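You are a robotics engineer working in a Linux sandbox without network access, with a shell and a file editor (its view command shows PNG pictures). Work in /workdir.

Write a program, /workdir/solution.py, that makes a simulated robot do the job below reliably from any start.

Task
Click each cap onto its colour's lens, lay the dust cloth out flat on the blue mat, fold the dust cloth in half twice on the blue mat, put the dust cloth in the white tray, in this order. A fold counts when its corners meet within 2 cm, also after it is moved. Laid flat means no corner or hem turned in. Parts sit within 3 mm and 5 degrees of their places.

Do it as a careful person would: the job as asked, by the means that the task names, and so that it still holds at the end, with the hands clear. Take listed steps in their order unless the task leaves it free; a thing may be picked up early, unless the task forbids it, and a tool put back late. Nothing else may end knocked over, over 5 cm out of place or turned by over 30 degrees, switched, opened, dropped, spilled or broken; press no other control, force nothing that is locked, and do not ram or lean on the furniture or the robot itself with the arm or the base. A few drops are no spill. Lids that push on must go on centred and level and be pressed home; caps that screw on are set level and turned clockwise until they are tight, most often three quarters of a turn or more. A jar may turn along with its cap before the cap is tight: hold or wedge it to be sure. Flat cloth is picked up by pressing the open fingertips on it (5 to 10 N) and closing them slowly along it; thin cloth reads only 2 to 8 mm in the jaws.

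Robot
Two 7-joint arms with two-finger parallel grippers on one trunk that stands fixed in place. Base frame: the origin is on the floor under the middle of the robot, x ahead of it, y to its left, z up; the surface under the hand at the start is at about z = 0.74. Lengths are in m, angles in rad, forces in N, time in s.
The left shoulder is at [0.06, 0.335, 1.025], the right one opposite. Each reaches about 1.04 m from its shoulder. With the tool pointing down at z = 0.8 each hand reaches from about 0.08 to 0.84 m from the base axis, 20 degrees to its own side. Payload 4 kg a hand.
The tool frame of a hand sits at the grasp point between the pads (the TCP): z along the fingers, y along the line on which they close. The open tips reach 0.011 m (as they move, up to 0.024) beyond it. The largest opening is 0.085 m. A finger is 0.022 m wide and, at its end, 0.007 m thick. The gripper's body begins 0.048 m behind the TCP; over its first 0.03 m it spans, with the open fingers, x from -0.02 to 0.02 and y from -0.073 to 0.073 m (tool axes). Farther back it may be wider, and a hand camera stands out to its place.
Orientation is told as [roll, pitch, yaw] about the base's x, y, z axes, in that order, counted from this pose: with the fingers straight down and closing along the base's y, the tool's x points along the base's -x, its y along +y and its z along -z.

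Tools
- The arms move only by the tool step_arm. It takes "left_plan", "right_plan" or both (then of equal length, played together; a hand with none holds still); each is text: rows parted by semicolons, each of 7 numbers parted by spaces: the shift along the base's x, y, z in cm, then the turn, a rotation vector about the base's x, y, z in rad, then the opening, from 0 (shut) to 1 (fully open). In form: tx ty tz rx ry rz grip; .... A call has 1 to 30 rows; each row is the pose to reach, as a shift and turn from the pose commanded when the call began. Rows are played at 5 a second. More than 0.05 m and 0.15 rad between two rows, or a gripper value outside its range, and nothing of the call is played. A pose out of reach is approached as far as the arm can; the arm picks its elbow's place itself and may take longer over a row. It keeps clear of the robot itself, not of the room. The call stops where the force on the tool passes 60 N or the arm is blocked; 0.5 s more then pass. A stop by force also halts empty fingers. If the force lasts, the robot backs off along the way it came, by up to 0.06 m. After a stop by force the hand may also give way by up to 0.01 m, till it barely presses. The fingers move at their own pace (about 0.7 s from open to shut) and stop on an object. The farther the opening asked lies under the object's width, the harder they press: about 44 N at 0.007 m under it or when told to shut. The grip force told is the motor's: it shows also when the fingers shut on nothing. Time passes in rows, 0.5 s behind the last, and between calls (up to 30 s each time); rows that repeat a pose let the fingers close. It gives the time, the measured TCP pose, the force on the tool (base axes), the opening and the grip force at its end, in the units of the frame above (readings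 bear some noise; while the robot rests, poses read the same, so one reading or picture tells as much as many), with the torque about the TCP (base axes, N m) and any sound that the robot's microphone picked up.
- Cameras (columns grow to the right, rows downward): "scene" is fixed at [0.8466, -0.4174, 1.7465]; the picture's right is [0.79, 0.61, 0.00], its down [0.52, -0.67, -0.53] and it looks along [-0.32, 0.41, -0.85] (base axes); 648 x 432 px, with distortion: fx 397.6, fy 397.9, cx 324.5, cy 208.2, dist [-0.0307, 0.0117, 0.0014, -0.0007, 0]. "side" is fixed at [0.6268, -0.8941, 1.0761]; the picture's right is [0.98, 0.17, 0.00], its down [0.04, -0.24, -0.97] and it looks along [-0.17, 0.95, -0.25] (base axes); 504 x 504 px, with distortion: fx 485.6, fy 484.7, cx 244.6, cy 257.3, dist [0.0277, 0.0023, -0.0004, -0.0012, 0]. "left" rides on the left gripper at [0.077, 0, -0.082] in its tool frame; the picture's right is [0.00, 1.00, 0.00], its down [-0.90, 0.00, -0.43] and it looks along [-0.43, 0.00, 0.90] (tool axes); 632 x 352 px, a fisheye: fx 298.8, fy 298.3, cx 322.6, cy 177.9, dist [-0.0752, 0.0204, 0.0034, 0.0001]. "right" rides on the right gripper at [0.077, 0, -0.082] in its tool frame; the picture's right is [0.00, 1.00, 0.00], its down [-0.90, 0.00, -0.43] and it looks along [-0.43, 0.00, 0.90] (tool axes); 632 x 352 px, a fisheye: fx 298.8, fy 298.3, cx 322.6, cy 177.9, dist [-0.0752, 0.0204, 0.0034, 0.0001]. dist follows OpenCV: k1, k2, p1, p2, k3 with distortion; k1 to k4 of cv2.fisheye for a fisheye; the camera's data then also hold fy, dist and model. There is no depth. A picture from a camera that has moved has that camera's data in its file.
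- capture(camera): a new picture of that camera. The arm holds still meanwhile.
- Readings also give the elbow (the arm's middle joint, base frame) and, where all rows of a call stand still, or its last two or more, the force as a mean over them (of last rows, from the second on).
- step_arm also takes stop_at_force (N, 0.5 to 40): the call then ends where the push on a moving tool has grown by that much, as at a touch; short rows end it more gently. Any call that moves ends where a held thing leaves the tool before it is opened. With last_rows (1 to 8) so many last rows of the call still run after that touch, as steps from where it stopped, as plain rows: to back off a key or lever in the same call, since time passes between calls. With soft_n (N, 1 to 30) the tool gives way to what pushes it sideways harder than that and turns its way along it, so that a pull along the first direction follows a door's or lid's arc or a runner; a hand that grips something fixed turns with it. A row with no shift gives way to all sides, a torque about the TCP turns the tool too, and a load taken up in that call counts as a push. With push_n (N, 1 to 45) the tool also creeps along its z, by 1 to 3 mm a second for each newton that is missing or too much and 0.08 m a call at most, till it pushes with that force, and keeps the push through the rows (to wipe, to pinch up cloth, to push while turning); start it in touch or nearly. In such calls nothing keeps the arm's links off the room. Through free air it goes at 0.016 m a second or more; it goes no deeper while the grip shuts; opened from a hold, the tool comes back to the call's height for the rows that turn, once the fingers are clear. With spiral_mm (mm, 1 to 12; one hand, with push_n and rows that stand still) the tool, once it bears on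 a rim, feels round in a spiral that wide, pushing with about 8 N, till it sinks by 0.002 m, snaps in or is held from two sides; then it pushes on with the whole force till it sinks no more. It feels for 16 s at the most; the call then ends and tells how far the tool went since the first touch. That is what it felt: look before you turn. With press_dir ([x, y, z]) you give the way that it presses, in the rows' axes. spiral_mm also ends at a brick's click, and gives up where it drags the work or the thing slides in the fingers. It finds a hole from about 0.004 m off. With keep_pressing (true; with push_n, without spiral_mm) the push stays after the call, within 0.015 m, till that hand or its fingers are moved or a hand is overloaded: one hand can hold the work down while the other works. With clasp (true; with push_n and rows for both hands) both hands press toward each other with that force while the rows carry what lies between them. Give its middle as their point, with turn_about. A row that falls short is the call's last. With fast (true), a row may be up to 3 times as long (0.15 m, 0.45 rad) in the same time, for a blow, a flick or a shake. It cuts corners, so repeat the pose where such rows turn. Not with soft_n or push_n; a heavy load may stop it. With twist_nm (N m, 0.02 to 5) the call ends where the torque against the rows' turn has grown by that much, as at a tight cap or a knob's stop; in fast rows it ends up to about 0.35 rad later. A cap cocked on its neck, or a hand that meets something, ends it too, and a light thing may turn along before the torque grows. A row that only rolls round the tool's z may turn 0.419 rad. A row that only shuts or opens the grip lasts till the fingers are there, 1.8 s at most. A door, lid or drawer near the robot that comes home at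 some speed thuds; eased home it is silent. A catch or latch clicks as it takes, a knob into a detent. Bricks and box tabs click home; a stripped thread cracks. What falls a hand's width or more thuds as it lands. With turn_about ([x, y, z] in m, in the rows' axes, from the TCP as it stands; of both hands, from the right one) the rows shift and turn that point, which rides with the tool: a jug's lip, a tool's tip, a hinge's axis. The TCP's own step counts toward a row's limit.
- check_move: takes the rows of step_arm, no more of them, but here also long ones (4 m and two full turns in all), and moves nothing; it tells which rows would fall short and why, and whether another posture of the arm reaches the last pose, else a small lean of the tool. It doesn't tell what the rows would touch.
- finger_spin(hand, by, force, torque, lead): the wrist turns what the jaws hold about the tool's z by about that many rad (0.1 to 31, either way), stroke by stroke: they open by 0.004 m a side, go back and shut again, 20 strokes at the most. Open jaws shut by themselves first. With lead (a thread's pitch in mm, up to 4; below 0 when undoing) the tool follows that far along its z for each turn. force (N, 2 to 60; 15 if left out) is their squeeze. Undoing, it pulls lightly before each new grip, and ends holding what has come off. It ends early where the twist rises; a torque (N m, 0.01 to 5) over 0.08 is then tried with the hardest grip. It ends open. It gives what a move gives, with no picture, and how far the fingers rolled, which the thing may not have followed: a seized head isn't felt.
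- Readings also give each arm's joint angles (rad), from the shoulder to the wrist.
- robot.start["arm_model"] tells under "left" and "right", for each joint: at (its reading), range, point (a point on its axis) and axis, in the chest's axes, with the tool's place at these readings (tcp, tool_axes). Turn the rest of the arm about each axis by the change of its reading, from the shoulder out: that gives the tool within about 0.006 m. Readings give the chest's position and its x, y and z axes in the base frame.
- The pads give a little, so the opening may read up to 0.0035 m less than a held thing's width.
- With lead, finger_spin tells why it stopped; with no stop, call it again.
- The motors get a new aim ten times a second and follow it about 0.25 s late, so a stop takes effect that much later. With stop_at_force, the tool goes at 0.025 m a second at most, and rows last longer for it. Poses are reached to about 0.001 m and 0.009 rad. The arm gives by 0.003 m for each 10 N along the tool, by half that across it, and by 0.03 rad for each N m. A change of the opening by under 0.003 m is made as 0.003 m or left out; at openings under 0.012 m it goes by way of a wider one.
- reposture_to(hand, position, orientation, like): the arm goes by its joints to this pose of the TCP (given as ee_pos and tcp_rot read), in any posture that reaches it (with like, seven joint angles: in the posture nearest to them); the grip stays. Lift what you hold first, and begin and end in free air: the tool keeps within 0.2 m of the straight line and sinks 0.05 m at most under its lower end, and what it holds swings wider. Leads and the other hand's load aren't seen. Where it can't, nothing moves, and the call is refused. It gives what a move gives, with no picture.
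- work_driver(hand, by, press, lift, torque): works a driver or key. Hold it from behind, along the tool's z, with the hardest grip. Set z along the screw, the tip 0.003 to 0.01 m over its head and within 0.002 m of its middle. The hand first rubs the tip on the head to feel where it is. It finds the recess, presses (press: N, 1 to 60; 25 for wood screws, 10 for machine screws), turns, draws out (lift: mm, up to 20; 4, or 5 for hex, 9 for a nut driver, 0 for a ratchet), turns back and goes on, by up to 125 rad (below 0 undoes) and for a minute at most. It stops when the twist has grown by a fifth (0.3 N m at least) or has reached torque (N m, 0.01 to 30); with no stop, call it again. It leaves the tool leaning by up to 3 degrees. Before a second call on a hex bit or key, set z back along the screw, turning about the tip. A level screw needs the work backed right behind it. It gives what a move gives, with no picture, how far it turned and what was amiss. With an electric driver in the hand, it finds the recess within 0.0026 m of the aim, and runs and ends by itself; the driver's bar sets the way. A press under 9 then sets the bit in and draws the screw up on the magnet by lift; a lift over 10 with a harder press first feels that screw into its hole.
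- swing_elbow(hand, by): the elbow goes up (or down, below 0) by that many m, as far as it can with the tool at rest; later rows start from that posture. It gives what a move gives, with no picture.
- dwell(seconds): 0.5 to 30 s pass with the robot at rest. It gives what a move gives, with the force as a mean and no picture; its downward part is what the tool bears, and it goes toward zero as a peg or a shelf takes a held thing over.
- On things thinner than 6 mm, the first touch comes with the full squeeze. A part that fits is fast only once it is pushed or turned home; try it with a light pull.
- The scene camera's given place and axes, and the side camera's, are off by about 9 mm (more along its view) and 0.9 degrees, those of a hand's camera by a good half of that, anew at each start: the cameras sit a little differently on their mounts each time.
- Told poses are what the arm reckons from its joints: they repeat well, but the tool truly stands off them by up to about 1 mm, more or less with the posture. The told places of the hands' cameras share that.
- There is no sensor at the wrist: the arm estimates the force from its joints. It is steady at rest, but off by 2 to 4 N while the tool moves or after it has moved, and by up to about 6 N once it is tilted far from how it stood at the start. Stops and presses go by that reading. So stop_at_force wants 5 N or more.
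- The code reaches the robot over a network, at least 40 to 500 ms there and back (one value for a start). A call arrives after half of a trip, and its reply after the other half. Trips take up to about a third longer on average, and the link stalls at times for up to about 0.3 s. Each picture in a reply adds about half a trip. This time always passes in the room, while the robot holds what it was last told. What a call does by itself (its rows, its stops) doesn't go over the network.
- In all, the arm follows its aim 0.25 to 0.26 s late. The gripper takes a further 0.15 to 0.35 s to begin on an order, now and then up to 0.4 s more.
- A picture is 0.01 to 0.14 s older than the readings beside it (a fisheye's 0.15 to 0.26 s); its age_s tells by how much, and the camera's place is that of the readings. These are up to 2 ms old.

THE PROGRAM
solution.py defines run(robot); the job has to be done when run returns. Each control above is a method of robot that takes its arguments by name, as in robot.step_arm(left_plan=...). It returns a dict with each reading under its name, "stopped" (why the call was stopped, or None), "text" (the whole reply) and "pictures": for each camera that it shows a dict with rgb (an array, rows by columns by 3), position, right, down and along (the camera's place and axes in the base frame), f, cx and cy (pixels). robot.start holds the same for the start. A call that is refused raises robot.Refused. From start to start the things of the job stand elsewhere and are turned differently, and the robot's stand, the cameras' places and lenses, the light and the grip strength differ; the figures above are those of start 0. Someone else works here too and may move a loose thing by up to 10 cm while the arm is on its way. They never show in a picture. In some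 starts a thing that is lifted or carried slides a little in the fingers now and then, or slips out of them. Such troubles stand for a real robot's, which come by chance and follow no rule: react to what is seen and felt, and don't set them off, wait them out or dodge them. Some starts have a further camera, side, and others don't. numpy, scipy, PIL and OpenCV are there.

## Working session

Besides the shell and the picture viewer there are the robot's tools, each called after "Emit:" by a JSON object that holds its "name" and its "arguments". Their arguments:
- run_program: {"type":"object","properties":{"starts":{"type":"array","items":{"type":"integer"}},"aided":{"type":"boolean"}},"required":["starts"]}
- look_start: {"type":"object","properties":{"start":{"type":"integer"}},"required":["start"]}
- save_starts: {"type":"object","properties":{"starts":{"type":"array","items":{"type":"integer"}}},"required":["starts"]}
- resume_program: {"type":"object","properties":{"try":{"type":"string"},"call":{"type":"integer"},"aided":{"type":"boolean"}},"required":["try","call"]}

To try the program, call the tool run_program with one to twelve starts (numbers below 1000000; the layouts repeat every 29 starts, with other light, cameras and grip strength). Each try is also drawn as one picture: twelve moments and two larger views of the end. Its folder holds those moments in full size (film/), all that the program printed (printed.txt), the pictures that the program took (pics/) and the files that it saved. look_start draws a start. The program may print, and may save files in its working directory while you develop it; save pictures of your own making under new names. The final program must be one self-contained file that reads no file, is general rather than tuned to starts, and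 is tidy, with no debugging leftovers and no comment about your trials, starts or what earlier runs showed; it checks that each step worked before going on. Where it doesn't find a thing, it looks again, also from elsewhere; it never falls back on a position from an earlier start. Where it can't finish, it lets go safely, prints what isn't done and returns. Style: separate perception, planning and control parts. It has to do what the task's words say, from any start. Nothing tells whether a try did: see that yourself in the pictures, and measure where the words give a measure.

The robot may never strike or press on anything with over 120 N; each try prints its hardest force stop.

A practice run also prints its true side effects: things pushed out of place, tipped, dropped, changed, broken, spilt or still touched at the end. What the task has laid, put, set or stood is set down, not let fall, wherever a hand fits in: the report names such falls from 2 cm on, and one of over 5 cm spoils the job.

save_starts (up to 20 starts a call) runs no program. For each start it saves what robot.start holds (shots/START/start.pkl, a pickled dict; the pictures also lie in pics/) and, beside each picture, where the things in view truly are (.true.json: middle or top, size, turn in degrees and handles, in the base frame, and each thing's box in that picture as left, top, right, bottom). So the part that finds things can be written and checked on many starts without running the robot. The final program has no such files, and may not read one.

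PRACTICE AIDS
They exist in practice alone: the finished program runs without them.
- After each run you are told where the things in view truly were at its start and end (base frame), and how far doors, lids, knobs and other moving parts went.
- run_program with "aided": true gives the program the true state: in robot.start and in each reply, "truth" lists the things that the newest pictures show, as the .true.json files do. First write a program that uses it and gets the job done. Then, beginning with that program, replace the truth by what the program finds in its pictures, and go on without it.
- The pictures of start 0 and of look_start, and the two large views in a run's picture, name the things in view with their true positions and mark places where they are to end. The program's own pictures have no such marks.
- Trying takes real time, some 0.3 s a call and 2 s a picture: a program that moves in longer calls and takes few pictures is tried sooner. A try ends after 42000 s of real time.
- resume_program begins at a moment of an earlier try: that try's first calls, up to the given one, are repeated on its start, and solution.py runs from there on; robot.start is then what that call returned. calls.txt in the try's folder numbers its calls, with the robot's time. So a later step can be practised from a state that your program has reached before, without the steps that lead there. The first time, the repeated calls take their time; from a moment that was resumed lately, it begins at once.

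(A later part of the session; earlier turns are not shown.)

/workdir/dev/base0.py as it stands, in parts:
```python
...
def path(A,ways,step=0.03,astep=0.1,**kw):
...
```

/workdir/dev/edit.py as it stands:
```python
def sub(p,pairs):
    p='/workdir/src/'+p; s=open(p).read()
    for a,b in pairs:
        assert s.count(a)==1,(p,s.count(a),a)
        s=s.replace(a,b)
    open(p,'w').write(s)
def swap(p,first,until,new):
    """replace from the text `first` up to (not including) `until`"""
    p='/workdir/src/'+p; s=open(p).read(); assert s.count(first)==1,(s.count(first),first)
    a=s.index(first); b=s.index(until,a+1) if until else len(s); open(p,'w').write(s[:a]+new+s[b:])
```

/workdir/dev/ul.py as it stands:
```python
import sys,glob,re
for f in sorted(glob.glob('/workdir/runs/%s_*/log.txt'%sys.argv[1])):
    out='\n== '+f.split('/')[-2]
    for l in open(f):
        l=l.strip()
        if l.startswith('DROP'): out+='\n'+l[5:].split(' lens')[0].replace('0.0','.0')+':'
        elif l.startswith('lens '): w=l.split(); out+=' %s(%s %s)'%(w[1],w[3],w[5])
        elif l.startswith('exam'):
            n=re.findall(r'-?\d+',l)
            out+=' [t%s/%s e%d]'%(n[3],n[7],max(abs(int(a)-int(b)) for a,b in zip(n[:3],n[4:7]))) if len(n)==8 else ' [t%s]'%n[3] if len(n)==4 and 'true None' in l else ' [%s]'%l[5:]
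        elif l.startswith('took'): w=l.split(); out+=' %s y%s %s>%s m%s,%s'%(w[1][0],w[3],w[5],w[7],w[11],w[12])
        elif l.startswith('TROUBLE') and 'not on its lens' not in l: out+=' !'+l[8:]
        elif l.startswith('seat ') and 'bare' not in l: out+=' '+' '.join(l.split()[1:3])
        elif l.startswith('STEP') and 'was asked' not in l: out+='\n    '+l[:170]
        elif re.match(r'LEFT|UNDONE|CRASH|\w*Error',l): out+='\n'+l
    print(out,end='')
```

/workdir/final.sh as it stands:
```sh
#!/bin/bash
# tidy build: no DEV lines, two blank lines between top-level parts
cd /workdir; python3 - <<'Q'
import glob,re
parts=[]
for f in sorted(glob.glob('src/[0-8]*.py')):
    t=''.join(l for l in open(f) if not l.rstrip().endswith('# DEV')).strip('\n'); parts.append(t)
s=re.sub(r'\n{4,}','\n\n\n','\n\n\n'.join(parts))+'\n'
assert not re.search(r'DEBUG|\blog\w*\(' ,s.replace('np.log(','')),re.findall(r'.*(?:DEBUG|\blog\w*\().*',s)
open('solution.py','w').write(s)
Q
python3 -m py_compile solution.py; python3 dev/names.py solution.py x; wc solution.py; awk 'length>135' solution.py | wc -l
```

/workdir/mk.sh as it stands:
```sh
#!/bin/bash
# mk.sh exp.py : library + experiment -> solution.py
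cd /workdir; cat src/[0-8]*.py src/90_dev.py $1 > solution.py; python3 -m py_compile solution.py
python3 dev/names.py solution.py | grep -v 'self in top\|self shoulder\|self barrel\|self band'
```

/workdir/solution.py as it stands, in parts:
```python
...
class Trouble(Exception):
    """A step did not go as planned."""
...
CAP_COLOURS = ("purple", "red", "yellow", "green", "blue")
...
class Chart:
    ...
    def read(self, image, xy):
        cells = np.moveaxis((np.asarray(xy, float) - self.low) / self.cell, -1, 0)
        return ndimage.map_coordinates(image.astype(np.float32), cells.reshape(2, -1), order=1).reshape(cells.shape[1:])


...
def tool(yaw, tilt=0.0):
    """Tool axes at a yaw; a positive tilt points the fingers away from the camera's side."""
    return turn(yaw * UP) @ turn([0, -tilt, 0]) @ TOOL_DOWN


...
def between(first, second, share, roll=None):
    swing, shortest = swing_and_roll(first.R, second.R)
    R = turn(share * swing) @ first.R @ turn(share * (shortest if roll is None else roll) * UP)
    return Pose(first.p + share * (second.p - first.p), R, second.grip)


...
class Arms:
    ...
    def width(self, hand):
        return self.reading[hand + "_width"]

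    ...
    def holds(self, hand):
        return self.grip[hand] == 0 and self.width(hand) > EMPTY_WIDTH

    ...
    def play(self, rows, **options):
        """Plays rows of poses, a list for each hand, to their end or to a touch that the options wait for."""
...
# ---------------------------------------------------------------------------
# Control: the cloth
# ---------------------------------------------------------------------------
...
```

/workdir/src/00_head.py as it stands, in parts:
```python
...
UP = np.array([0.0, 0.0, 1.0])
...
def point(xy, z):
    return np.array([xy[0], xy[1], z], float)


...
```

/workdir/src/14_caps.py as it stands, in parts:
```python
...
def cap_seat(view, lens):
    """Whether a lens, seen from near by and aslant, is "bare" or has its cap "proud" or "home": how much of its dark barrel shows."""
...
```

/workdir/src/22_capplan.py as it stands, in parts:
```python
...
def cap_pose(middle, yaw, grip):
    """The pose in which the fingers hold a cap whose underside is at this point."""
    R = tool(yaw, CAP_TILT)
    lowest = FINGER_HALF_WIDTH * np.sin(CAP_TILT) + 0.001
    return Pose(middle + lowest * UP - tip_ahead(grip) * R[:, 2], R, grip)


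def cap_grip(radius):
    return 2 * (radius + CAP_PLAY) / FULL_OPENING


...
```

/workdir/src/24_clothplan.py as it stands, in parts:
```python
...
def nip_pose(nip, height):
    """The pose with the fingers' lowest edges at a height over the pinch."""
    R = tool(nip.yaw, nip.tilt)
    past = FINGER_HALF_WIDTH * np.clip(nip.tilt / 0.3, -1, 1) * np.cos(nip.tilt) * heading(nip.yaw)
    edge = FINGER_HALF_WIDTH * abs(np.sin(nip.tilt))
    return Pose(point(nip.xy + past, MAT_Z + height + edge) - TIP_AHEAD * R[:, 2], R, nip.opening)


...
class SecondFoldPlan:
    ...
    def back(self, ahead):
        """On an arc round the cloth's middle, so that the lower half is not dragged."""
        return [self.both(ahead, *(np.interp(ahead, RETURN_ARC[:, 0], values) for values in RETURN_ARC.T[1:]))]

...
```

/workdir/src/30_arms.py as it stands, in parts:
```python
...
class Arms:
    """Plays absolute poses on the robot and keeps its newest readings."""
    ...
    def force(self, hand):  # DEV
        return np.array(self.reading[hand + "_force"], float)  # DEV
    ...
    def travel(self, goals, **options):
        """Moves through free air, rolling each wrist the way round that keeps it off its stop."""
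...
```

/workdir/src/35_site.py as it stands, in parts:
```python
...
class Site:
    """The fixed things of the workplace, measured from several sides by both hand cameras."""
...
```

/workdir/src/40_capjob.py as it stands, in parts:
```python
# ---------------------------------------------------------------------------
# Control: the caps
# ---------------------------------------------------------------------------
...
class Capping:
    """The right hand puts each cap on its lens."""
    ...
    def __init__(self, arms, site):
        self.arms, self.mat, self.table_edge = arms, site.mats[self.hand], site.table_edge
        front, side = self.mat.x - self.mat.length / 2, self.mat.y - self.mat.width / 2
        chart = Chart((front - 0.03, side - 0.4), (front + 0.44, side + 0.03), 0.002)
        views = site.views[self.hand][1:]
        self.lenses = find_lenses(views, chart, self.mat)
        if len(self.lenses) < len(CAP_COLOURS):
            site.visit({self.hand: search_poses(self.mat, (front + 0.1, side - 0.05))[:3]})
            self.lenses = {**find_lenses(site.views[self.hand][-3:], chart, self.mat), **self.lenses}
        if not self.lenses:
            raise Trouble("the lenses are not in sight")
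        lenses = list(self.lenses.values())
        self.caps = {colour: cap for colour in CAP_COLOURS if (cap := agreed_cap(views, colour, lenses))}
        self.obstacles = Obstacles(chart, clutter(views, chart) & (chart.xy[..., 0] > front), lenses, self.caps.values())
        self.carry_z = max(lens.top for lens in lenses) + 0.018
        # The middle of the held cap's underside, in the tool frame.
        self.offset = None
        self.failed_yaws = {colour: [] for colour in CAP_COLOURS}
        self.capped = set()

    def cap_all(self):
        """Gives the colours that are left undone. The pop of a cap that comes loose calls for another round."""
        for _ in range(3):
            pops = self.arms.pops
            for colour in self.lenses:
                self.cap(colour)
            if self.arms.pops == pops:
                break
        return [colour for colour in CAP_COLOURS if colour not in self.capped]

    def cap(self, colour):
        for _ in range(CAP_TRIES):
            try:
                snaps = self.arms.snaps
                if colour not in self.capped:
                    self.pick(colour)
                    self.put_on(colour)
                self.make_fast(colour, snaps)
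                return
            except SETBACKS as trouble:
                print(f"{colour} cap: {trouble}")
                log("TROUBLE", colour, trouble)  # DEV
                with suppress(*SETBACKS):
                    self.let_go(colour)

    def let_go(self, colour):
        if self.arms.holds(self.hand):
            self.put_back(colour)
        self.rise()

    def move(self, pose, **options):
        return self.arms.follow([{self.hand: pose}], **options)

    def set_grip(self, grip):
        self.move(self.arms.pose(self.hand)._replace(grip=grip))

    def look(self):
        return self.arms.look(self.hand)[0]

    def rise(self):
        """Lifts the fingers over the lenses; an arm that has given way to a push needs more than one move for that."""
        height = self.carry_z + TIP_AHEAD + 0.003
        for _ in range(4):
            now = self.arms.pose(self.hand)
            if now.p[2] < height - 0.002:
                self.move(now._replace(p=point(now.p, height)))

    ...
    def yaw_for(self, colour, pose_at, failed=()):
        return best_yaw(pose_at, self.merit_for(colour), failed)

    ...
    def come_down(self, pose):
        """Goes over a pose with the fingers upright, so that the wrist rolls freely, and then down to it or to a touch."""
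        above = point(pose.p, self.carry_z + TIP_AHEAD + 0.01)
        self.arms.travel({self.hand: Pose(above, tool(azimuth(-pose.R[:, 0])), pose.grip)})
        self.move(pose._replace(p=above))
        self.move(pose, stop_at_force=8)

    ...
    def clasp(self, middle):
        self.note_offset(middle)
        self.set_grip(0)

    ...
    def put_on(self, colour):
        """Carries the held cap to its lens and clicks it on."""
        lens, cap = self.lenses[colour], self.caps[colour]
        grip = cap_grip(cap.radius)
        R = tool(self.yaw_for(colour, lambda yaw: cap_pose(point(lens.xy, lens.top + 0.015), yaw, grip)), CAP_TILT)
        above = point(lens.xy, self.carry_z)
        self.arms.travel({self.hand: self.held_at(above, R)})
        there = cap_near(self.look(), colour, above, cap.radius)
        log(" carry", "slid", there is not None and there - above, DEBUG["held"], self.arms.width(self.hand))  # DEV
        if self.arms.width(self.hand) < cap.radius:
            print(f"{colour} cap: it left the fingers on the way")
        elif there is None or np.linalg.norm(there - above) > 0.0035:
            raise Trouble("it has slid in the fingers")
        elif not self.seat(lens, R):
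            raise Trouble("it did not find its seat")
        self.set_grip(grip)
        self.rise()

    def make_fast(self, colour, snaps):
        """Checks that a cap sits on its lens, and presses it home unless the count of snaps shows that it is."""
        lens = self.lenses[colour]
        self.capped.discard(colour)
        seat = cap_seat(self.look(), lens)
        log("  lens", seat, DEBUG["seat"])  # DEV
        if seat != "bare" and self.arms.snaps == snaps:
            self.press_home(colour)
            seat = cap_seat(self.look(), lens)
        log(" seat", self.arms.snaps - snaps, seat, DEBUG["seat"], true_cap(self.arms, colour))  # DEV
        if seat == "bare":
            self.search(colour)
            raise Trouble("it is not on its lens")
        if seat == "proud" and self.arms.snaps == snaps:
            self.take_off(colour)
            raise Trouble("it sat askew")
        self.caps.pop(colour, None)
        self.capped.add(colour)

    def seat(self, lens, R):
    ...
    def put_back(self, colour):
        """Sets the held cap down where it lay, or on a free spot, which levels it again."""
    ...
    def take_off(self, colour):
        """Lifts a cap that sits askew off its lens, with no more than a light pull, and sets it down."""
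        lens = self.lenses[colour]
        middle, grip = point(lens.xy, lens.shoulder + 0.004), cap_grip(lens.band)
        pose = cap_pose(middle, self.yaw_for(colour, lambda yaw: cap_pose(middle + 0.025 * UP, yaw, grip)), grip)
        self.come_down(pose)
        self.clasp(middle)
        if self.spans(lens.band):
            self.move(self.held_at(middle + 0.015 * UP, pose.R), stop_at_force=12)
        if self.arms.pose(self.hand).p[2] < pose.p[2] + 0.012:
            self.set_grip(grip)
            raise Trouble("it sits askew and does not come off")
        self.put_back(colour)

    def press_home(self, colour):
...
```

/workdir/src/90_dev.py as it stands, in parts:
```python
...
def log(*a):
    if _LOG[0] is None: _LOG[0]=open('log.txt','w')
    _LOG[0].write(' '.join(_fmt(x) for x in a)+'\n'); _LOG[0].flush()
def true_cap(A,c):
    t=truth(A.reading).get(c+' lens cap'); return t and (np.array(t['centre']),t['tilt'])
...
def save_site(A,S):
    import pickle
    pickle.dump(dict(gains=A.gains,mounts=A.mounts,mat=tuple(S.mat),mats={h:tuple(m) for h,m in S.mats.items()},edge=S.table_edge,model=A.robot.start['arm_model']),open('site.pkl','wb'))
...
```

```bash
cd /workdir && python3 - <<'E'
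import sys; sys.path.insert(0,'dev')
from edit import *
sub('40_capjob.py',[
('''        self.set_grip(grip)
        self.rise()

    def make_fast(self, colour, snaps):''','''        self.set_grip(grip)

    def look_at_seat(self, colour):
        lens = self.lenses[colour]
        above = partial(cap_pose, point(lens.xy, self.carry_z + 0.005), grip=cap_grip(lens.band))
        self.rise()
        log(" risen", self.arms.pose(self.hand).p[2] - self.carry_z, self.arms.force(self.hand) / 1000)  # DEV
        self.arms.travel({self.hand: above(self.yaw_for(colour, above))})
        return cap_seat(self.look(), lens)

    def make_fast(self, colour, snaps):'''),
('''        lens = self.lenses[colour]
        self.capped.discard(colour)
        seat = cap_seat(self.look(), lens)
''','''        self.capped.discard(colour)
        seat = self.look_at_seat(colour)
'''),
('''            seat = cap_seat(self.look(), lens)
''','''            seat = self.look_at_seat(colour)
'''),
('''        self.rise()
        log(" risen", self.arms.pose(self.hand).p - top, self.arms.force(self.hand) / 1000)  # DEV
        self.move(cap_pose(point(lens.xy, self.carry_z), yaw, 1))
''',''),
])
E
cat > exp/u5.py <<'E'
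_cap=Capping.cap
ONCE=[]
def cap(self,colour):
    _cap(self,colour)
    if colour=='blue' and not ONCE:
        ONCE.append(1); A=self.arms
        lens=self.lenses['yellow']; middle,grip=point(lens.xy,lens.shoulder+0.003),cap_grip(lens.band)
        pose=cap_pose(middle,self.yaw_for('yellow',lambda y:cap_pose(middle+0.025*UP,y,grip)),grip)
        self.come_down(pose); self.clasp(middle); p=A.pops
        for k in range(10):
            if A.pops==p: n=A.pose('right'); self.move(n._replace(p=n.p+0.002*UP))
        self.move(pose._replace(p=pose.p+0.002*UP,grip=0)); self.set_grip(grip); self.rise(); A.look('right'); A.look('right'); log('DROP loosened',A.pops-p,true_cap(A,'yellow'))
        log('DROP takeoff')
        self.capped.discard('red')
        try: self.take_off('red')
        except Trouble as e: log('TROUBLE',e,A.force('right')/1000); self.rise(); self.capped.add('red')
Capping.cap=cap
def run(robot):
    try:
        A=Arms(robot); S=Site(A); save_site(A,S); log('UNDONE',Capping(A,S).cap_all())
    except Exception as e:
        import traceback; log('CRASH',traceback.format_exc()[-900:])
E
./mk.sh exp/u5.py | grep -v "ATTR? self \(axis\|radius\)"
```

```text
(no output)
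```

Emit:
{"name": "run_program", "arguments": {"starts": [341,345,346], "aided": true}}

```text
start 341: the program ran to its end; ended at 307 s after 247 calls; force stops 0; side effects: none; picture: runs/207_start341/film.png
truly, at the start (base frame, m): purple lens cap middle [0.686, -0.349, 0.746], turned -92.0 degrees; red lens cap middle [0.636, -0.276, 0.746], turned 179.0 degrees; yellow lens cap middle [0.502, -0.295, 0.746], turned 2.0 degrees; green lens cap middle [0.758, -0.297, 0.746], turned -171.0 degrees; blue lens cap middle [0.577, -0.314, 0.746], turned 171.0 degrees; dust cloth middle [0.655, 0.071, 0.751], its own corners [[0.531, -0.133, 0.743], [0.678, -0.063, 0.743], [0.788, 0.265, 0.762], [0.653, 0.198, 0.743]], 39% lying open; blue mat top [0.675, 0.09, 0.742], turned -90.0 degrees; white tray top [0.582, 0.48, 0.744], turned -90.0 degrees; chamber cover middle [0.58, -0.47, 0.757], turned -90.0 degrees
truly, at the end (base frame, m): purple lens cap middle [0.503, -0.22, 0.776], turned -121.0 degrees; red lens cap middle [0.555, -0.22, 0.782], turned 174.0 degrees; yellow lens cap middle [0.611, -0.22, 0.79], turned 21.0 degrees; green lens cap middle [0.67, -0.22, 0.778], turned -165.0 degrees; blue lens cap middle [0.733, -0.22, 0.786], turned -160.0 degrees; dust cloth middle [0.655, 0.071, 0.751], its own corners [[0.531, -0.133, 0.743], [0.678, -0.063, 0.743], [0.788, 0.265, 0.762], [0.653, 0.198, 0.743]], 39% lying open; blue mat top [0.675, 0.09, 0.742], turned -90.0 degrees; white tray top [0.582, 0.48, 0.744], turned -90.0 degrees; microscope leaflet middle [0.901, -0.39, 0.873], turned 90.0 degrees; scrap tray middle [0.72, -0.47, 0.751], turned -90.0 degrees; white tray middle [0.582, 0.48, 0.755], turned -90.0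 degrees; chamber cover middle [0.58, -0.47, 0.757], turned -90.0 degrees

start 345: the program ran to its end; ended at 378 s after 259 calls; force stops 0; side effects: none; picture: runs/207_start345/film.png
truly, at the start (base frame, m): purple lens cap middle [0.732, -0.282, 0.746], turned 120.0 degrees; red lens cap middle [0.648, -0.287, 0.746], turned -174.0 degrees; yellow lens cap middle [0.447, -0.266, 0.746], turned -52.0 degrees; green lens cap middle [0.497, -0.421, 0.746], turned 167.0 degrees; blue lens cap middle [0.566, -0.297, 0.746], turned -166.0 degrees; dust cloth middle [0.639, 0.078, 0.751], its own corners [[0.485, -0.102, 0.743], [0.642, -0.056, 0.743], [0.8, 0.25, 0.761], [0.658, 0.205, 0.743]], 39% lying open; blue mat top [0.675, 0.09, 0.742], turned -90.0 degrees; white tray top [0.68, 0.485, 0.744], turned -87.0 degrees
truly, at the end (base frame, m): purple lens cap middle [0.503, -0.22, 0.776], turned 115.0 degrees; red lens cap middle [0.555, -0.22, 0.782], turned -175.0 degrees; yellow lens cap middle [0.611, -0.22, 0.79], turned -38.0 degrees; green lens cap middle [0.67, -0.22, 0.778], turned 155.0 degrees; blue lens cap middle [0.733, -0.22, 0.786], turned 171.0 degrees; dust cloth middle [0.639, 0.078, 0.751], its own corners [[0.485, -0.102, 0.743], [0.642, -0.056, 0.743], [0.8, 0.25, 0.761], [0.658, 0.205, 0.743]], 39% lying open; blue mat top [0.675, 0.09, 0.742], turned -90.0 degrees; white tray top [0.68, 0.485, 0.744], turned -87.0 degrees; microscope leaflet middle [0.901, -0.39, 0.873], turned 90.0 degrees; scrap tray middle [0.72, -0.47, 0.751], turned -90.0 degrees; chamber cover middle [0.58, -0.47, 0.757], turned -90.0 degrees; white tray middle [0.68, 0.485, 0.755], turned -87.0 degrees; eyepiece cover middle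 [1.075, -0.33, 0.746], turned 90.0 degrees; cage eyepiece middle [1.16, -0.263, 0.766], turned 90.0 degrees; draw tube middle [1.16, -0.325, 0.773], turned 90.0 degrees
purple cap: it was not between the fingers

start 346: the program ran to its end; ended at 343 s after 247 calls; force stops 0; side effects: none; picture: runs/207_start346/film.png
truly, at the start (base frame, m): purple lens cap middle [0.71, -0.295, 0.746], turned 78.0 degrees; red lens cap middle [0.644, -0.343, 0.746], turned -46.0 degrees; yellow lens cap middle [0.477, -0.295, 0.746], turned 17.0 degrees; green lens cap middle [0.766, -0.296, 0.746], turned -117.0 degrees; blue lens cap middle [0.505, -0.397, 0.746], turned -24.0 degrees; dust cloth middle [0.619, 0.116, 0.751], its own corners [[0.493, -0.085, 0.743], [0.639, -0.018, 0.743], [0.752, 0.31, 0.761], [0.619, 0.244, 0.743]], 39% lying open; blue mat top [0.675, 0.09, 0.742], turned -90.0 degrees; white tray top [0.662, 0.487, 0.744], turned -97.0 degrees
truly, at the end (base frame, m): purple lens cap middle [0.503, -0.22, 0.776], turned 142.0 degrees; red lens cap middle [0.555, -0.22, 0.782], turned -52.0 degrees; yellow lens cap middle [0.611, -0.22, 0.79], turned -16.0 degrees; green lens cap middle [0.67, -0.22, 0.778], turned -117.0 degrees; blue lens cap middle [0.733, -0.22, 0.786], turned -149.0 degrees; dust cloth middle [0.619, 0.116, 0.751], its own corners [[0.493, -0.085, 0.743], [0.639, -0.018, 0.743], [0.752, 0.31, 0.761], [0.619, 0.244, 0.743]], 39% lying open; blue mat top [0.675, 0.09, 0.742], turned -90.0 degrees; white tray top [0.662, 0.487, 0.744], turned -97.0 degrees; microscope leaflet middle [0.901, -0.39, 0.873], turned 90.0 degrees; scrap tray middle [0.72, -0.47, 0.751], turned -90.0 degrees; chamber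 cover middle [0.58, -0.47, 0.757], turned -90.0 degrees; white tray middle [0.662, 0.487, 0.755], turned -97.0 degrees
purple cap: it was not between the fingers
```

```bash
cd /workdir && python3 dev/ul.py 207; echo; grep -h "risen\|^ more" runs/207_start341/log.txt | tr '\n' ';' | cut -c1-1200
```

```text
== 207_start341 home(1.08 0.76) 1 home home(1.00 0.76) 1 home home(1.00 0.63) 1 home home(1.01 0.52) 1 home home(1.01 0.77) 1 home
    STEP t=211.0  (heard: pop) r [0.6102, -0.2267, 0.8154] F[-0.7, 0.0, -0.3] w0.0360
loosened 1 ([611 -220 791] 0):
takeoff: !it sits askew and does not come off [-0.6 2.5 1.7] home(1.06 0.90) 0 home home(0.97 0.76) 1 home home(0.93 0.73) 1 home home(1.11 0.92) 0 home home(1.03 0.88) 0 home
UNDONE ()
== 207_start345 !purple it was not between the fingers home(1.02 0.82) 1 home home(0.97 0.82) 1 home home(1.01 0.82) 1 home home(1.05 0.78) 1 home home(0.94 0.75) 1 home
    STEP t=280.3  (heard: pop) r [0.6105, -0.2269, 0.816] F[0.3, 0.6, -1.5] w0.0356
loosened 1 ([611 -220 791] 0):
takeoff: !it sits askew and does not come off [-0.4 0.2 -1.6] home(1.09 0.84) 0 home home(1.01 0.87) 1 home home(0.96 0.80) 1 home home(1.18 0.88) 0 home home(1.11 0.92) 0 home
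UNDONE ()
== 207_start346 !purple it was not between the fingers home(1.04 0.55) 1 home home(1.05 0.90) 1 home home(1.03 0.79) 1 home home(1.00 0.67) 1 home home(1.10 0.90) 1 home
    STEP t=241.8  (heard: pop) r [0.6086, -0.2268, 0.8158] F[0.7, 1.5, 1.0] w0.0355
loosened 1 ([611 -220 791] 0):
takeoff: !it sits askew and does not come off [2.2 1.8 1.1] home(1.05 0.93) 0 home home(1.07 0.91) 0 home home(1.08 0.75) 1 home home(1.12 0.90) 0 home home(1.07 0.89) 0 home
UNDONE ()
 risen 0.0275 [0.3 -0.9 -1.7]; risen 0.0268 [-0.1 0.4 -0.7]; risen 0.0257 [-0.3 0.9 -0.3]; risen 0.0274 [0.0 -1.3 -0.2]; risen 0.0270 [-0.3 1.6 -1.1]; risen 0.0275 [0.4 0.8 0.1]; risen 0.0267 [0.2 2.3 -0.8]; risen 0.0264 [-1.2 -0.3 0.4]; risen 0.0278 [-0.4 1.0 0.6]; risen 0.0260 [0.2 0.8 -2.0]; risen 0.0271 [-0.5 1.8 1.4]; more 0 [-15.5 -4.1 52] [-0.0 -0.0 23]; risen 0.0266 [-1.6 0.4 -0.3]; risen 0.0290 [-0.7 -0.5 -0.4]; risen 0.0280 [-0.2 -0.6 0.3]; risen 0.0284 [0.8 1.5 -0.6]; risen 0.0271 [-0.5 0.8 0.7]; risen 0.0277 [0.0 -0.1 -0.7]; more 0 [-23 -5.0 50] [-0.3 0.6 22]; risen 0.0263 [0.0 -0.3 -0.1]; risen 0.0271 [-1.6 0.8 0.6]; more 0 [-23 -3.0 50] [-0.4 0.3 23]; risen 0.0258 [-0.7 1.7 -0.7];
```

```bash
cd /workdir && python3 - <<'E'
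import sys; sys.path.insert(0,'dev')
from edit import *
sub('40_capjob.py',[
('        self.capped = set()\n','        self.on_lens = set()\n'),
('''            for colour in self.lenses:
                self.cap(colour)
''','''            undone = [colour for colour in CAP_COLOURS if colour not in self.lenses or not self.cap(colour)]
'''),
('        return [colour for colour in CAP_COLOURS if colour not in self.capped]\n','        return undone\n'),
('if colour not in self.capped:','if colour not in self.on_lens:'),
('''                self.make_fast(colour, snaps)
                return
''','''                self.make_fast(colour, snaps)
                return True
'''),
('''                    self.let_go(colour)
''','''                    self.let_go(colour)
        return False
'''),
('''        self.set_grip(grip)

    def look_at_seat''','''        self.set_grip(grip)
        self.on_lens.add(colour)

    def look_at_seat'''),
('        self.capped.discard(colour)\n',''),
('''        if seat == "bare":
''','''        if seat == "bare":
            self.on_lens.remove(colour)
'''),
('        self.capped.add(colour)\n',''),
('''            raise Trouble("it sits askew and does not come off")
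''','''            raise Trouble("it sits askew and does not come off")
        self.on_lens.remove(colour)
'''),
])
E
./final.sh | grep -v "ATTR?"; python3 - <<'E'
s=open('/workdir/solution.py').read()
a=s.index('# Control: the caps'); b=s.index('# Control: the cloth'); print(s[a:b])
E
```

```text
UNDEFINED self in top
unused ['__init__', 'run']
  2258  12681 108663 solution.py
3
# Control: the caps
# ---------------------------------------------------------------------------

DOWNWARD = [0, 0, -1]
CAP_TRIES = 8


class Capping:
    """The right hand puts each cap on its lens."""

    hand = "right"

    def __init__(self, arms, site):
        self.arms, self.mat, self.table_edge = arms, site.mats[self.hand], site.table_edge
        front, side = self.mat.x - self.mat.length / 2, self.mat.y - self.mat.width / 2
        chart = Chart((front - 0.03, side - 0.4), (front + 0.44, side + 0.03), 0.002)
        views = site.views[self.hand][1:]
        self.lenses = find_lenses(views, chart, self.mat)
        if len(self.lenses) < len(CAP_COLOURS):
            site.visit({self.hand: search_poses(self.mat, (front + 0.1, side - 0.05))[:3]})
            self.lenses = {**find_lenses(site.views[self.hand][-3:], chart, self.mat), **self.lenses}
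        if not self.lenses:
            raise Trouble("the lenses are not in sight")
        lenses = list(self.lenses.values())
        self.caps = {colour: cap for colour in CAP_COLOURS if (cap := agreed_cap(views, colour, lenses))}
        self.obstacles = Obstacles(chart, clutter(views, chart) & (chart.xy[..., 0] > front), lenses, self.caps.values())
        self.carry_z = max(lens.top for lens in lenses) + 0.018
        # The middle of the held cap's underside, in the tool frame.
        self.offset = None
        self.failed_yaws = {colour: [] for colour in CAP_COLOURS}
        self.on_lens = set()

    def cap_all(self):
        """Gives the colours that are left undone. The pop of a cap that comes loose calls for another round."""
        for _ in range(3):
            pops = self.arms.pops
            undone = [colour for colour in CAP_COLOURS if colour not in self.lenses or not self.cap(colour)]
            if self.arms.pops == pops:
                break
        return undone

    def cap(self, colour):
        for _ in range(CAP_TRIES):
            try:
                snaps = self.arms.snaps
                if colour not in self.on_lens:
                    self.pick(colour)
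                    self.put_on(colour)
                self.make_fast(colour, snaps)
                return True
            except SETBACKS as trouble:
                print(f"{colour} cap: {trouble}")
                with suppress(*SETBACKS):
                    self.let_go(colour)
        return False

    def let_go(self, colour):
        if self.arms.holds(self.hand):
            self.put_back(colour)
        self.rise()

    def move(self, pose, **options):
        return self.arms.follow([{self.hand: pose}], **options)

    def set_grip(self, grip):
        self.move(self.arms.pose(self.hand)._replace(grip=grip))

    def look(self):
        return self.arms.look(self.hand)[0]

    def rise(self):
        """Lifts the fingers over the lenses; an arm that has given way to a push needs more than one move for that."""
        height = self.carry_z + TIP_AHEAD + 0.003
        for _ in range(4):
            now = self.arms.pose(self.hand)
            if now.p[2] < height - 0.002:
                self.move(now._replace(p=point(now.p, height)))

    def others(self, colour):
        return [cap for name, cap in self.caps.items() if name != colour]

    def free_spots(self, colour):
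        return self.obstacles.free_spots(self.others(colour))

    def merit_for(self, colour):
        clearance = partial(self.obstacles.clearance, caps=self.others(colour))
        return partial(pose_merit, self.hand, clearance=clearance, wound=self.arms.winding(self.hand))

    def yaw_for(self, colour, pose_at, failed=()):
        return best_yaw(pose_at, self.merit_for(colour), failed)

    def views_from(self, first, later=()):
        """Pictures from some poses; the first ones are taken in the order that rolls the wrist least."""
        for pose in [*sorted(first, key=lambda pose: abs(winding(self.hand, pose) - self.arms.winding(self.hand))), *later]:
            self.arms.travel({self.hand: pose})
            yield self.look()

    def disc_in(self, views, colour):
        disc = find_disc(views, colour, self.lenses[colour].band, self.lenses.values())
        return disc if disc and disc.middle[0] > self.table_edge else None

    def search(self, colour, fallen=True):
        """Looks from above, and from several places, for a cap that is not where it was. One that may have fallen is set right."""
        self.rise()
        near = self.caps.pop(colour).xy if colour in self.caps else self.lenses[colour].xy
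        poses = search_poses(self.mat, near)
        for view in self.views_from(poses[:2], poses[2:]):
            self.caps.update({name: found[0] for name in list(self.caps) + [colour] * (not fallen)
                              if (found := find_caps(view, name, self.lenses.values()))})
            if colour not in self.caps and (disc := self.disc_in([view], colour)):
                self.set_right(colour, disc.middle[:2])
            if colour in self.caps:
                return
        raise Trouble("it is not in sight")

    def set_right(self, colour, xy):
        """Looks at a place from three sides, and turns the cap that is there till it lies on the table, open side down."""
        for _ in range(5):
            disc = self.disc_in(list(self.views_from(examining_poses(self.mat, xy))), colour)
            if disc is None:
                return
            if disc.lies_right:
                self.caps[colour] = Cap(disc.middle[:2], disc.radius)
                return
            if len(self.failed_yaws[colour]) > 4:
                raise Trouble("the fingers do not get at it")
            plan = RightingPlan(self.hand, disc, self.free_spots(colour), self.merit_for(colour), self.failed_yaws[colour])
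            if self.turn_over(plan):
                xy, self.failed_yaws[colour] = plan.spot, []
            else:
                xy = disc.middle[:2]
                self.failed_yaws[colour].append(plan.yaw)
        raise Trouble("it does not come to lie right")

    def turn_over(self, plan):
        """Tells whether the fingers got hold of the cap."""
        self.come_down(plan.take)
        if self.arms.pose(self.hand).p[2] < plan.take.p[2] + 0.005:
            self.clasp(plan.disc.middle)
        held = self.spans(plan.disc.radius)
        if held:
            self.rise()
            self.come_down(plan.leave._replace(grip=0))
        self.set_grip(plan.take.grip)
        self.rise()
        return held

    def come_down(self, pose):
        """Goes over a pose with the fingers upright, so that the wrist rolls freely, and then down to it or to a touch."""
        above = point(pose.p, self.carry_z + TIP_AHEAD + 0.01)
        self.arms.travel({self.hand: Pose(above, tool(azimuth(-pose.R[:, 0])), pose.grip)})
        self.move(pose._replace(p=above))
        self.move(pose, stop_at_force=8)

    def pick(self, colour):
        if colour not in self.caps:
            self.search(colour)
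        cap = self.caps[colour]
        grip, middle = cap_grip(cap.radius), point(cap.xy, TABLE_Z)
        yaw = self.yaw_for(colour, lambda yaw: cap_pose(middle, yaw, grip), self.failed_yaws[colour])
        self.arms.travel({self.hand: cap_pose(point(cap.xy, self.carry_z), yaw, grip)})
        if not self.grasp(colour, middle, yaw):
            self.search(colour, fallen=bool(self.failed_yaws[colour]))
            if np.linalg.norm(self.caps[colour].xy - cap.xy) < 0.005:
                self.failed_yaws[colour].append(yaw)
            raise Trouble("it was not between the fingers")
        self.rise()

    def grasp(self, colour, middle, yaw):
        """Lowers the open fingers round a cap and shuts them if it is still there; tells whether they have it."""
        cap = self.caps[colour]
        down = cap_pose(middle, yaw, 2 * cap.radius / FULL_OPENING)._replace(grip=cap_grip(cap.radius))
        self.move(down._replace(p=down.p + 0.025 * UP))
        self.move(down, stop_at_force=8)
        middle = middle + max(0, self.arms.pose(self.hand).p[2] - down.p[2] - 0.001) * UP
        there = cap_near(self.look(), colour, middle, cap.radius)
        if there is None or np.linalg.norm(there - middle) > 0.005:
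            return False
        self.clasp(middle)
        there = cap_near(self.look(), colour, middle, cap.radius)
        if there is None or not self.spans(cap.radius):
            self.set_grip(down.grip)
            return False
        self.note_offset(there)
        return True

    def spans(self, radius):
        return abs(self.arms.width(self.hand) - 2 * radius) < 0.004

    def note_offset(self, middle):
        pose = self.arms.pose(self.hand)
        self.offset = (middle - pose.p) @ pose.R

    def clasp(self, middle):
        self.note_offset(middle)
        self.set_grip(0)

    def held_at(self, middle, R):
        return Pose(middle - R @ self.offset, R, 0)

    def put_on(self, colour):
        """Carries the held cap to its lens and clicks it on."""
        lens, cap = self.lenses[colour], self.caps[colour]
        grip = cap_grip(cap.radius)
        R = tool(self.yaw_for(colour, lambda yaw: cap_pose(point(lens.xy, lens.top + 0.015), yaw, grip)), CAP_TILT)
        above = point(lens.xy, self.carry_z)
        self.arms.travel({self.hand: self.held_at(above, R)})
        there = cap_near(self.look(), colour, above, cap.radius)
        if self.arms.width(self.hand) < cap.radius:
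            print(f"{colour} cap: it left the fingers on the way")
        elif there is None or np.linalg.norm(there - above) > 0.0035:
            raise Trouble("it has slid in the fingers")
        elif not self.seat(lens, R):
            raise Trouble("it did not find its seat")
        self.set_grip(grip)
        self.on_lens.add(colour)

    def look_at_seat(self, colour):
        lens = self.lenses[colour]
        above = partial(cap_pose, point(lens.xy, self.carry_z + 0.005), grip=cap_grip(lens.band))
        self.rise()
        self.arms.travel({self.hand: above(self.yaw_for(colour, above))})
        return cap_seat(self.look(), lens)

    def make_fast(self, colour, snaps):
        """Checks that a cap sits on its lens, and presses it home unless the count of snaps shows that it is."""
        seat = self.look_at_seat(colour)
        if seat != "bare" and self.arms.snaps == snaps:
            self.press_home(colour)
            seat = self.look_at_seat(colour)
        if seat == "bare":
            self.on_lens.remove(colour)
            self.search(colour)
            raise Trouble("it is not on its lens")
        if seat == "proud" and self.arms.snaps == snaps:
            self.take_off(colour)
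            raise Trouble("it sat askew")
        self.caps.pop(colour, None)

    def seat(self, lens, R):
        """Feels for the barrel with the held cap; tells whether the cap has sunk over it."""
        for _ in range(2):
            self.move(self.held_at(point(lens.xy, lens.top + 0.003), R))
            self.arms.play({self.hand: [self.arms.pose(self.hand)] * 12}, push_n=14, press_dir=DOWNWARD, spiral_mm=5)
            depth = lens.top - (self.arms.pose(self.hand).p + R @ self.offset)[2]
            if depth > 0.005:
                return True
        return False

    def put_back(self, colour):
        """Sets the held cap down where it lay, or on a free spot, which levels it again."""
        self.rise()
        cap = self.caps.setdefault(colour, Cap(self.free_spots(colour)[0], self.lenses[colour].band))
        middle, grip = point(cap.xy, TABLE_Z), cap_grip(cap.radius)
        R = tool(self.yaw_for(colour, lambda yaw: cap_pose(middle, yaw, grip)), CAP_TILT)
        self.arms.travel({self.hand: self.held_at(point(middle, self.carry_z), R)})
        self.move(self.held_at(middle + 0.025 * UP, R))
        self.move(self.held_at(middle - 0.004 * UP, R), stop_at_force=8)
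        self.set_grip(grip)
        self.search(colour)

    def take_off(self, colour):
        """Lifts a cap that sits askew off its lens, with no more than a light pull, and sets it down."""
        lens = self.lenses[colour]
        middle, grip = point(lens.xy, lens.shoulder + 0.004), cap_grip(lens.band)
        pose = cap_pose(middle, self.yaw_for(colour, lambda yaw: cap_pose(middle + 0.025 * UP, yaw, grip)), grip)
        self.come_down(pose)
        self.clasp(middle)
        if self.spans(lens.band):
            self.move(self.held_at(middle + 0.015 * UP, pose.R), stop_at_force=12)
        if self.arms.pose(self.hand).p[2] < pose.p[2] + 0.012:
            self.set_grip(grip)
            raise Trouble("it sits askew and does not come off")
        self.on_lens.remove(colour)
        self.put_back(colour)

    def press_home(self, colour):
        """Presses on a cap with the shut fingertips, harder each time, till it snaps."""
        lens, snaps = self.lenses[colour], self.arms.snaps
        top = point(lens.xy, lens.shoulder + CAP_HEIGHT + 0.002)
        yaw = self.yaw_for(colour, lambda yaw: pressing_pose(top + 0.015 * UP, yaw))
        self.set_grip(0)
        self.arms.travel({self.hand: pressing_pose(top + 0.015 * UP, yaw)})
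        self.move(pressing_pose(top - 0.01 * UP, yaw), stop_at_force=8)
        self.arms.play({self.hand: [self.arms.pose(self.hand)] * 10}, push_n=45, press_dir=DOWNWARD, keep_pressing=True)
        if self.arms.snaps == snaps:
            now = self.arms.pose(self.hand)
            with suppress(Trouble):
                self.move(now._replace(p=now.p - 0.0035 * UP), step=0.001)


# ---------------------------------------------------------------------------
```

```bash
cd /workdir && python3 - <<'E'
import sys; sys.path.insert(0,'dev')
from edit import *
swap('40_capjob.py','        if self.arms.width(self.hand) < cap.radius:\n','        self.set_grip(grip)\n        self.on_lens.add','''        if not self.arms.holds(self.hand):
            print(f"{colour} cap: it left the fingers on the way")
        elif there is None or np.linalg.norm(there - above) > 0.0035:
            raise Trouble("it has slid in the fingers")
        else:
            self.seat(lens, R)
''')
s=open('src/40_capjob.py').read()
a=s.index('    def seat(self, lens, R):'); b=s.index('    def put_back(')
seat=s[a:b]; s=s[:a]+s[b:]
seat=seat.replace('Feels for the barrel with the held cap; tells whether the cap has sunk over it.','Feels for the barrel with the held cap, till the cap has sunk over it or has left the fingers.')
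seat=seat.replace('            self.arms.play({self.hand: [self.arms.pose(self.hand)] * 12}','            if self.arms.holds(self.hand):\n                self.arms.play({self.hand: [self.arms.pose(self.hand)] * 12}')
seat=seat.replace('''            if depth > 0.005:
                return True
        return False
''','''            if depth > 0.005 or not self.arms.holds(self.hand):
                return
        raise Trouble("it did not find its seat")
''')
s=s.replace('    def look_at_seat(',seat+'    def look_at_seat(')
s=s.replace('"""Carries the held cap to its lens and clicks it on."""','"""Carries the held cap to its lens and lets go of it there."""')
s=s.replace('        self.on_lens = set()\n','        # The colours whose caps are to be looked for on their lenses.\n        self.on_lens = set()\n')
open('src/40_capjob.py','w').write(s)
E
./final.sh >/dev/null; awk 'length>135 {print NR": "$0}' solution.py
```

```text
922:     return [Pose(np.array([np.clip(x, front - 0.05, front + 0.22), y, TABLE_Z + 0.14]), tool(yaw), 1) for yaw, (x, y) in places.items()]
1328:     """Hangs the half in front of the table by its crease and two corners, draws its lower end on to the mat, and brings the upper one back."""
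2093:         self.arms.play({hand: [between(nip_pose(start, 0.004), nip_pose(end, 0.004), share) for share in (0, 0, *np.linspace(0, 1, 11))]
```

```bash
cd /workdir && python3 - <<'E'
import sys; sys.path.insert(0,'dev')
from edit import *
sub('21_survey.py',[('TABLE_Z + 0.14]), tool(yaw), 1) for yaw, (x, y) in places.items()]','TABLE_Z + 0.14]), tool(yaw), 1)\n            for yaw, (x, y) in places.items()]')])
sub('24_clothplan.py',[('Hangs the half in front of the table by its crease and two corners, draws its lower end on to the mat, and brings the upper one back.','Hangs the half before the table by its crease and two corners, draws its lower end on to the mat and the upper one back.')])
sub('50_clothjob.py',[('''        self.arms.play({hand: [between(nip_pose(start, 0.004), nip_pose(end, 0.004), share) for share in (0, 0, *np.linspace(0, 1, 11))]
''','''        shares = (0, 0, *np.linspace(0, 1, 11))
        self.arms.play({hand: [between(nip_pose(start, 0.004), nip_pose(end, 0.004), share) for share in shares]
''')])
E
./final.sh | grep -v "ATTR?"; cp solution.py dev/solution_208.py; rm -rf src_bak_208; cp -r src src_bak_208
```

```text
UNDEFINED self in top
unused ['__init__', 'run']
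  2262  12700 108829 solution.py
0
```

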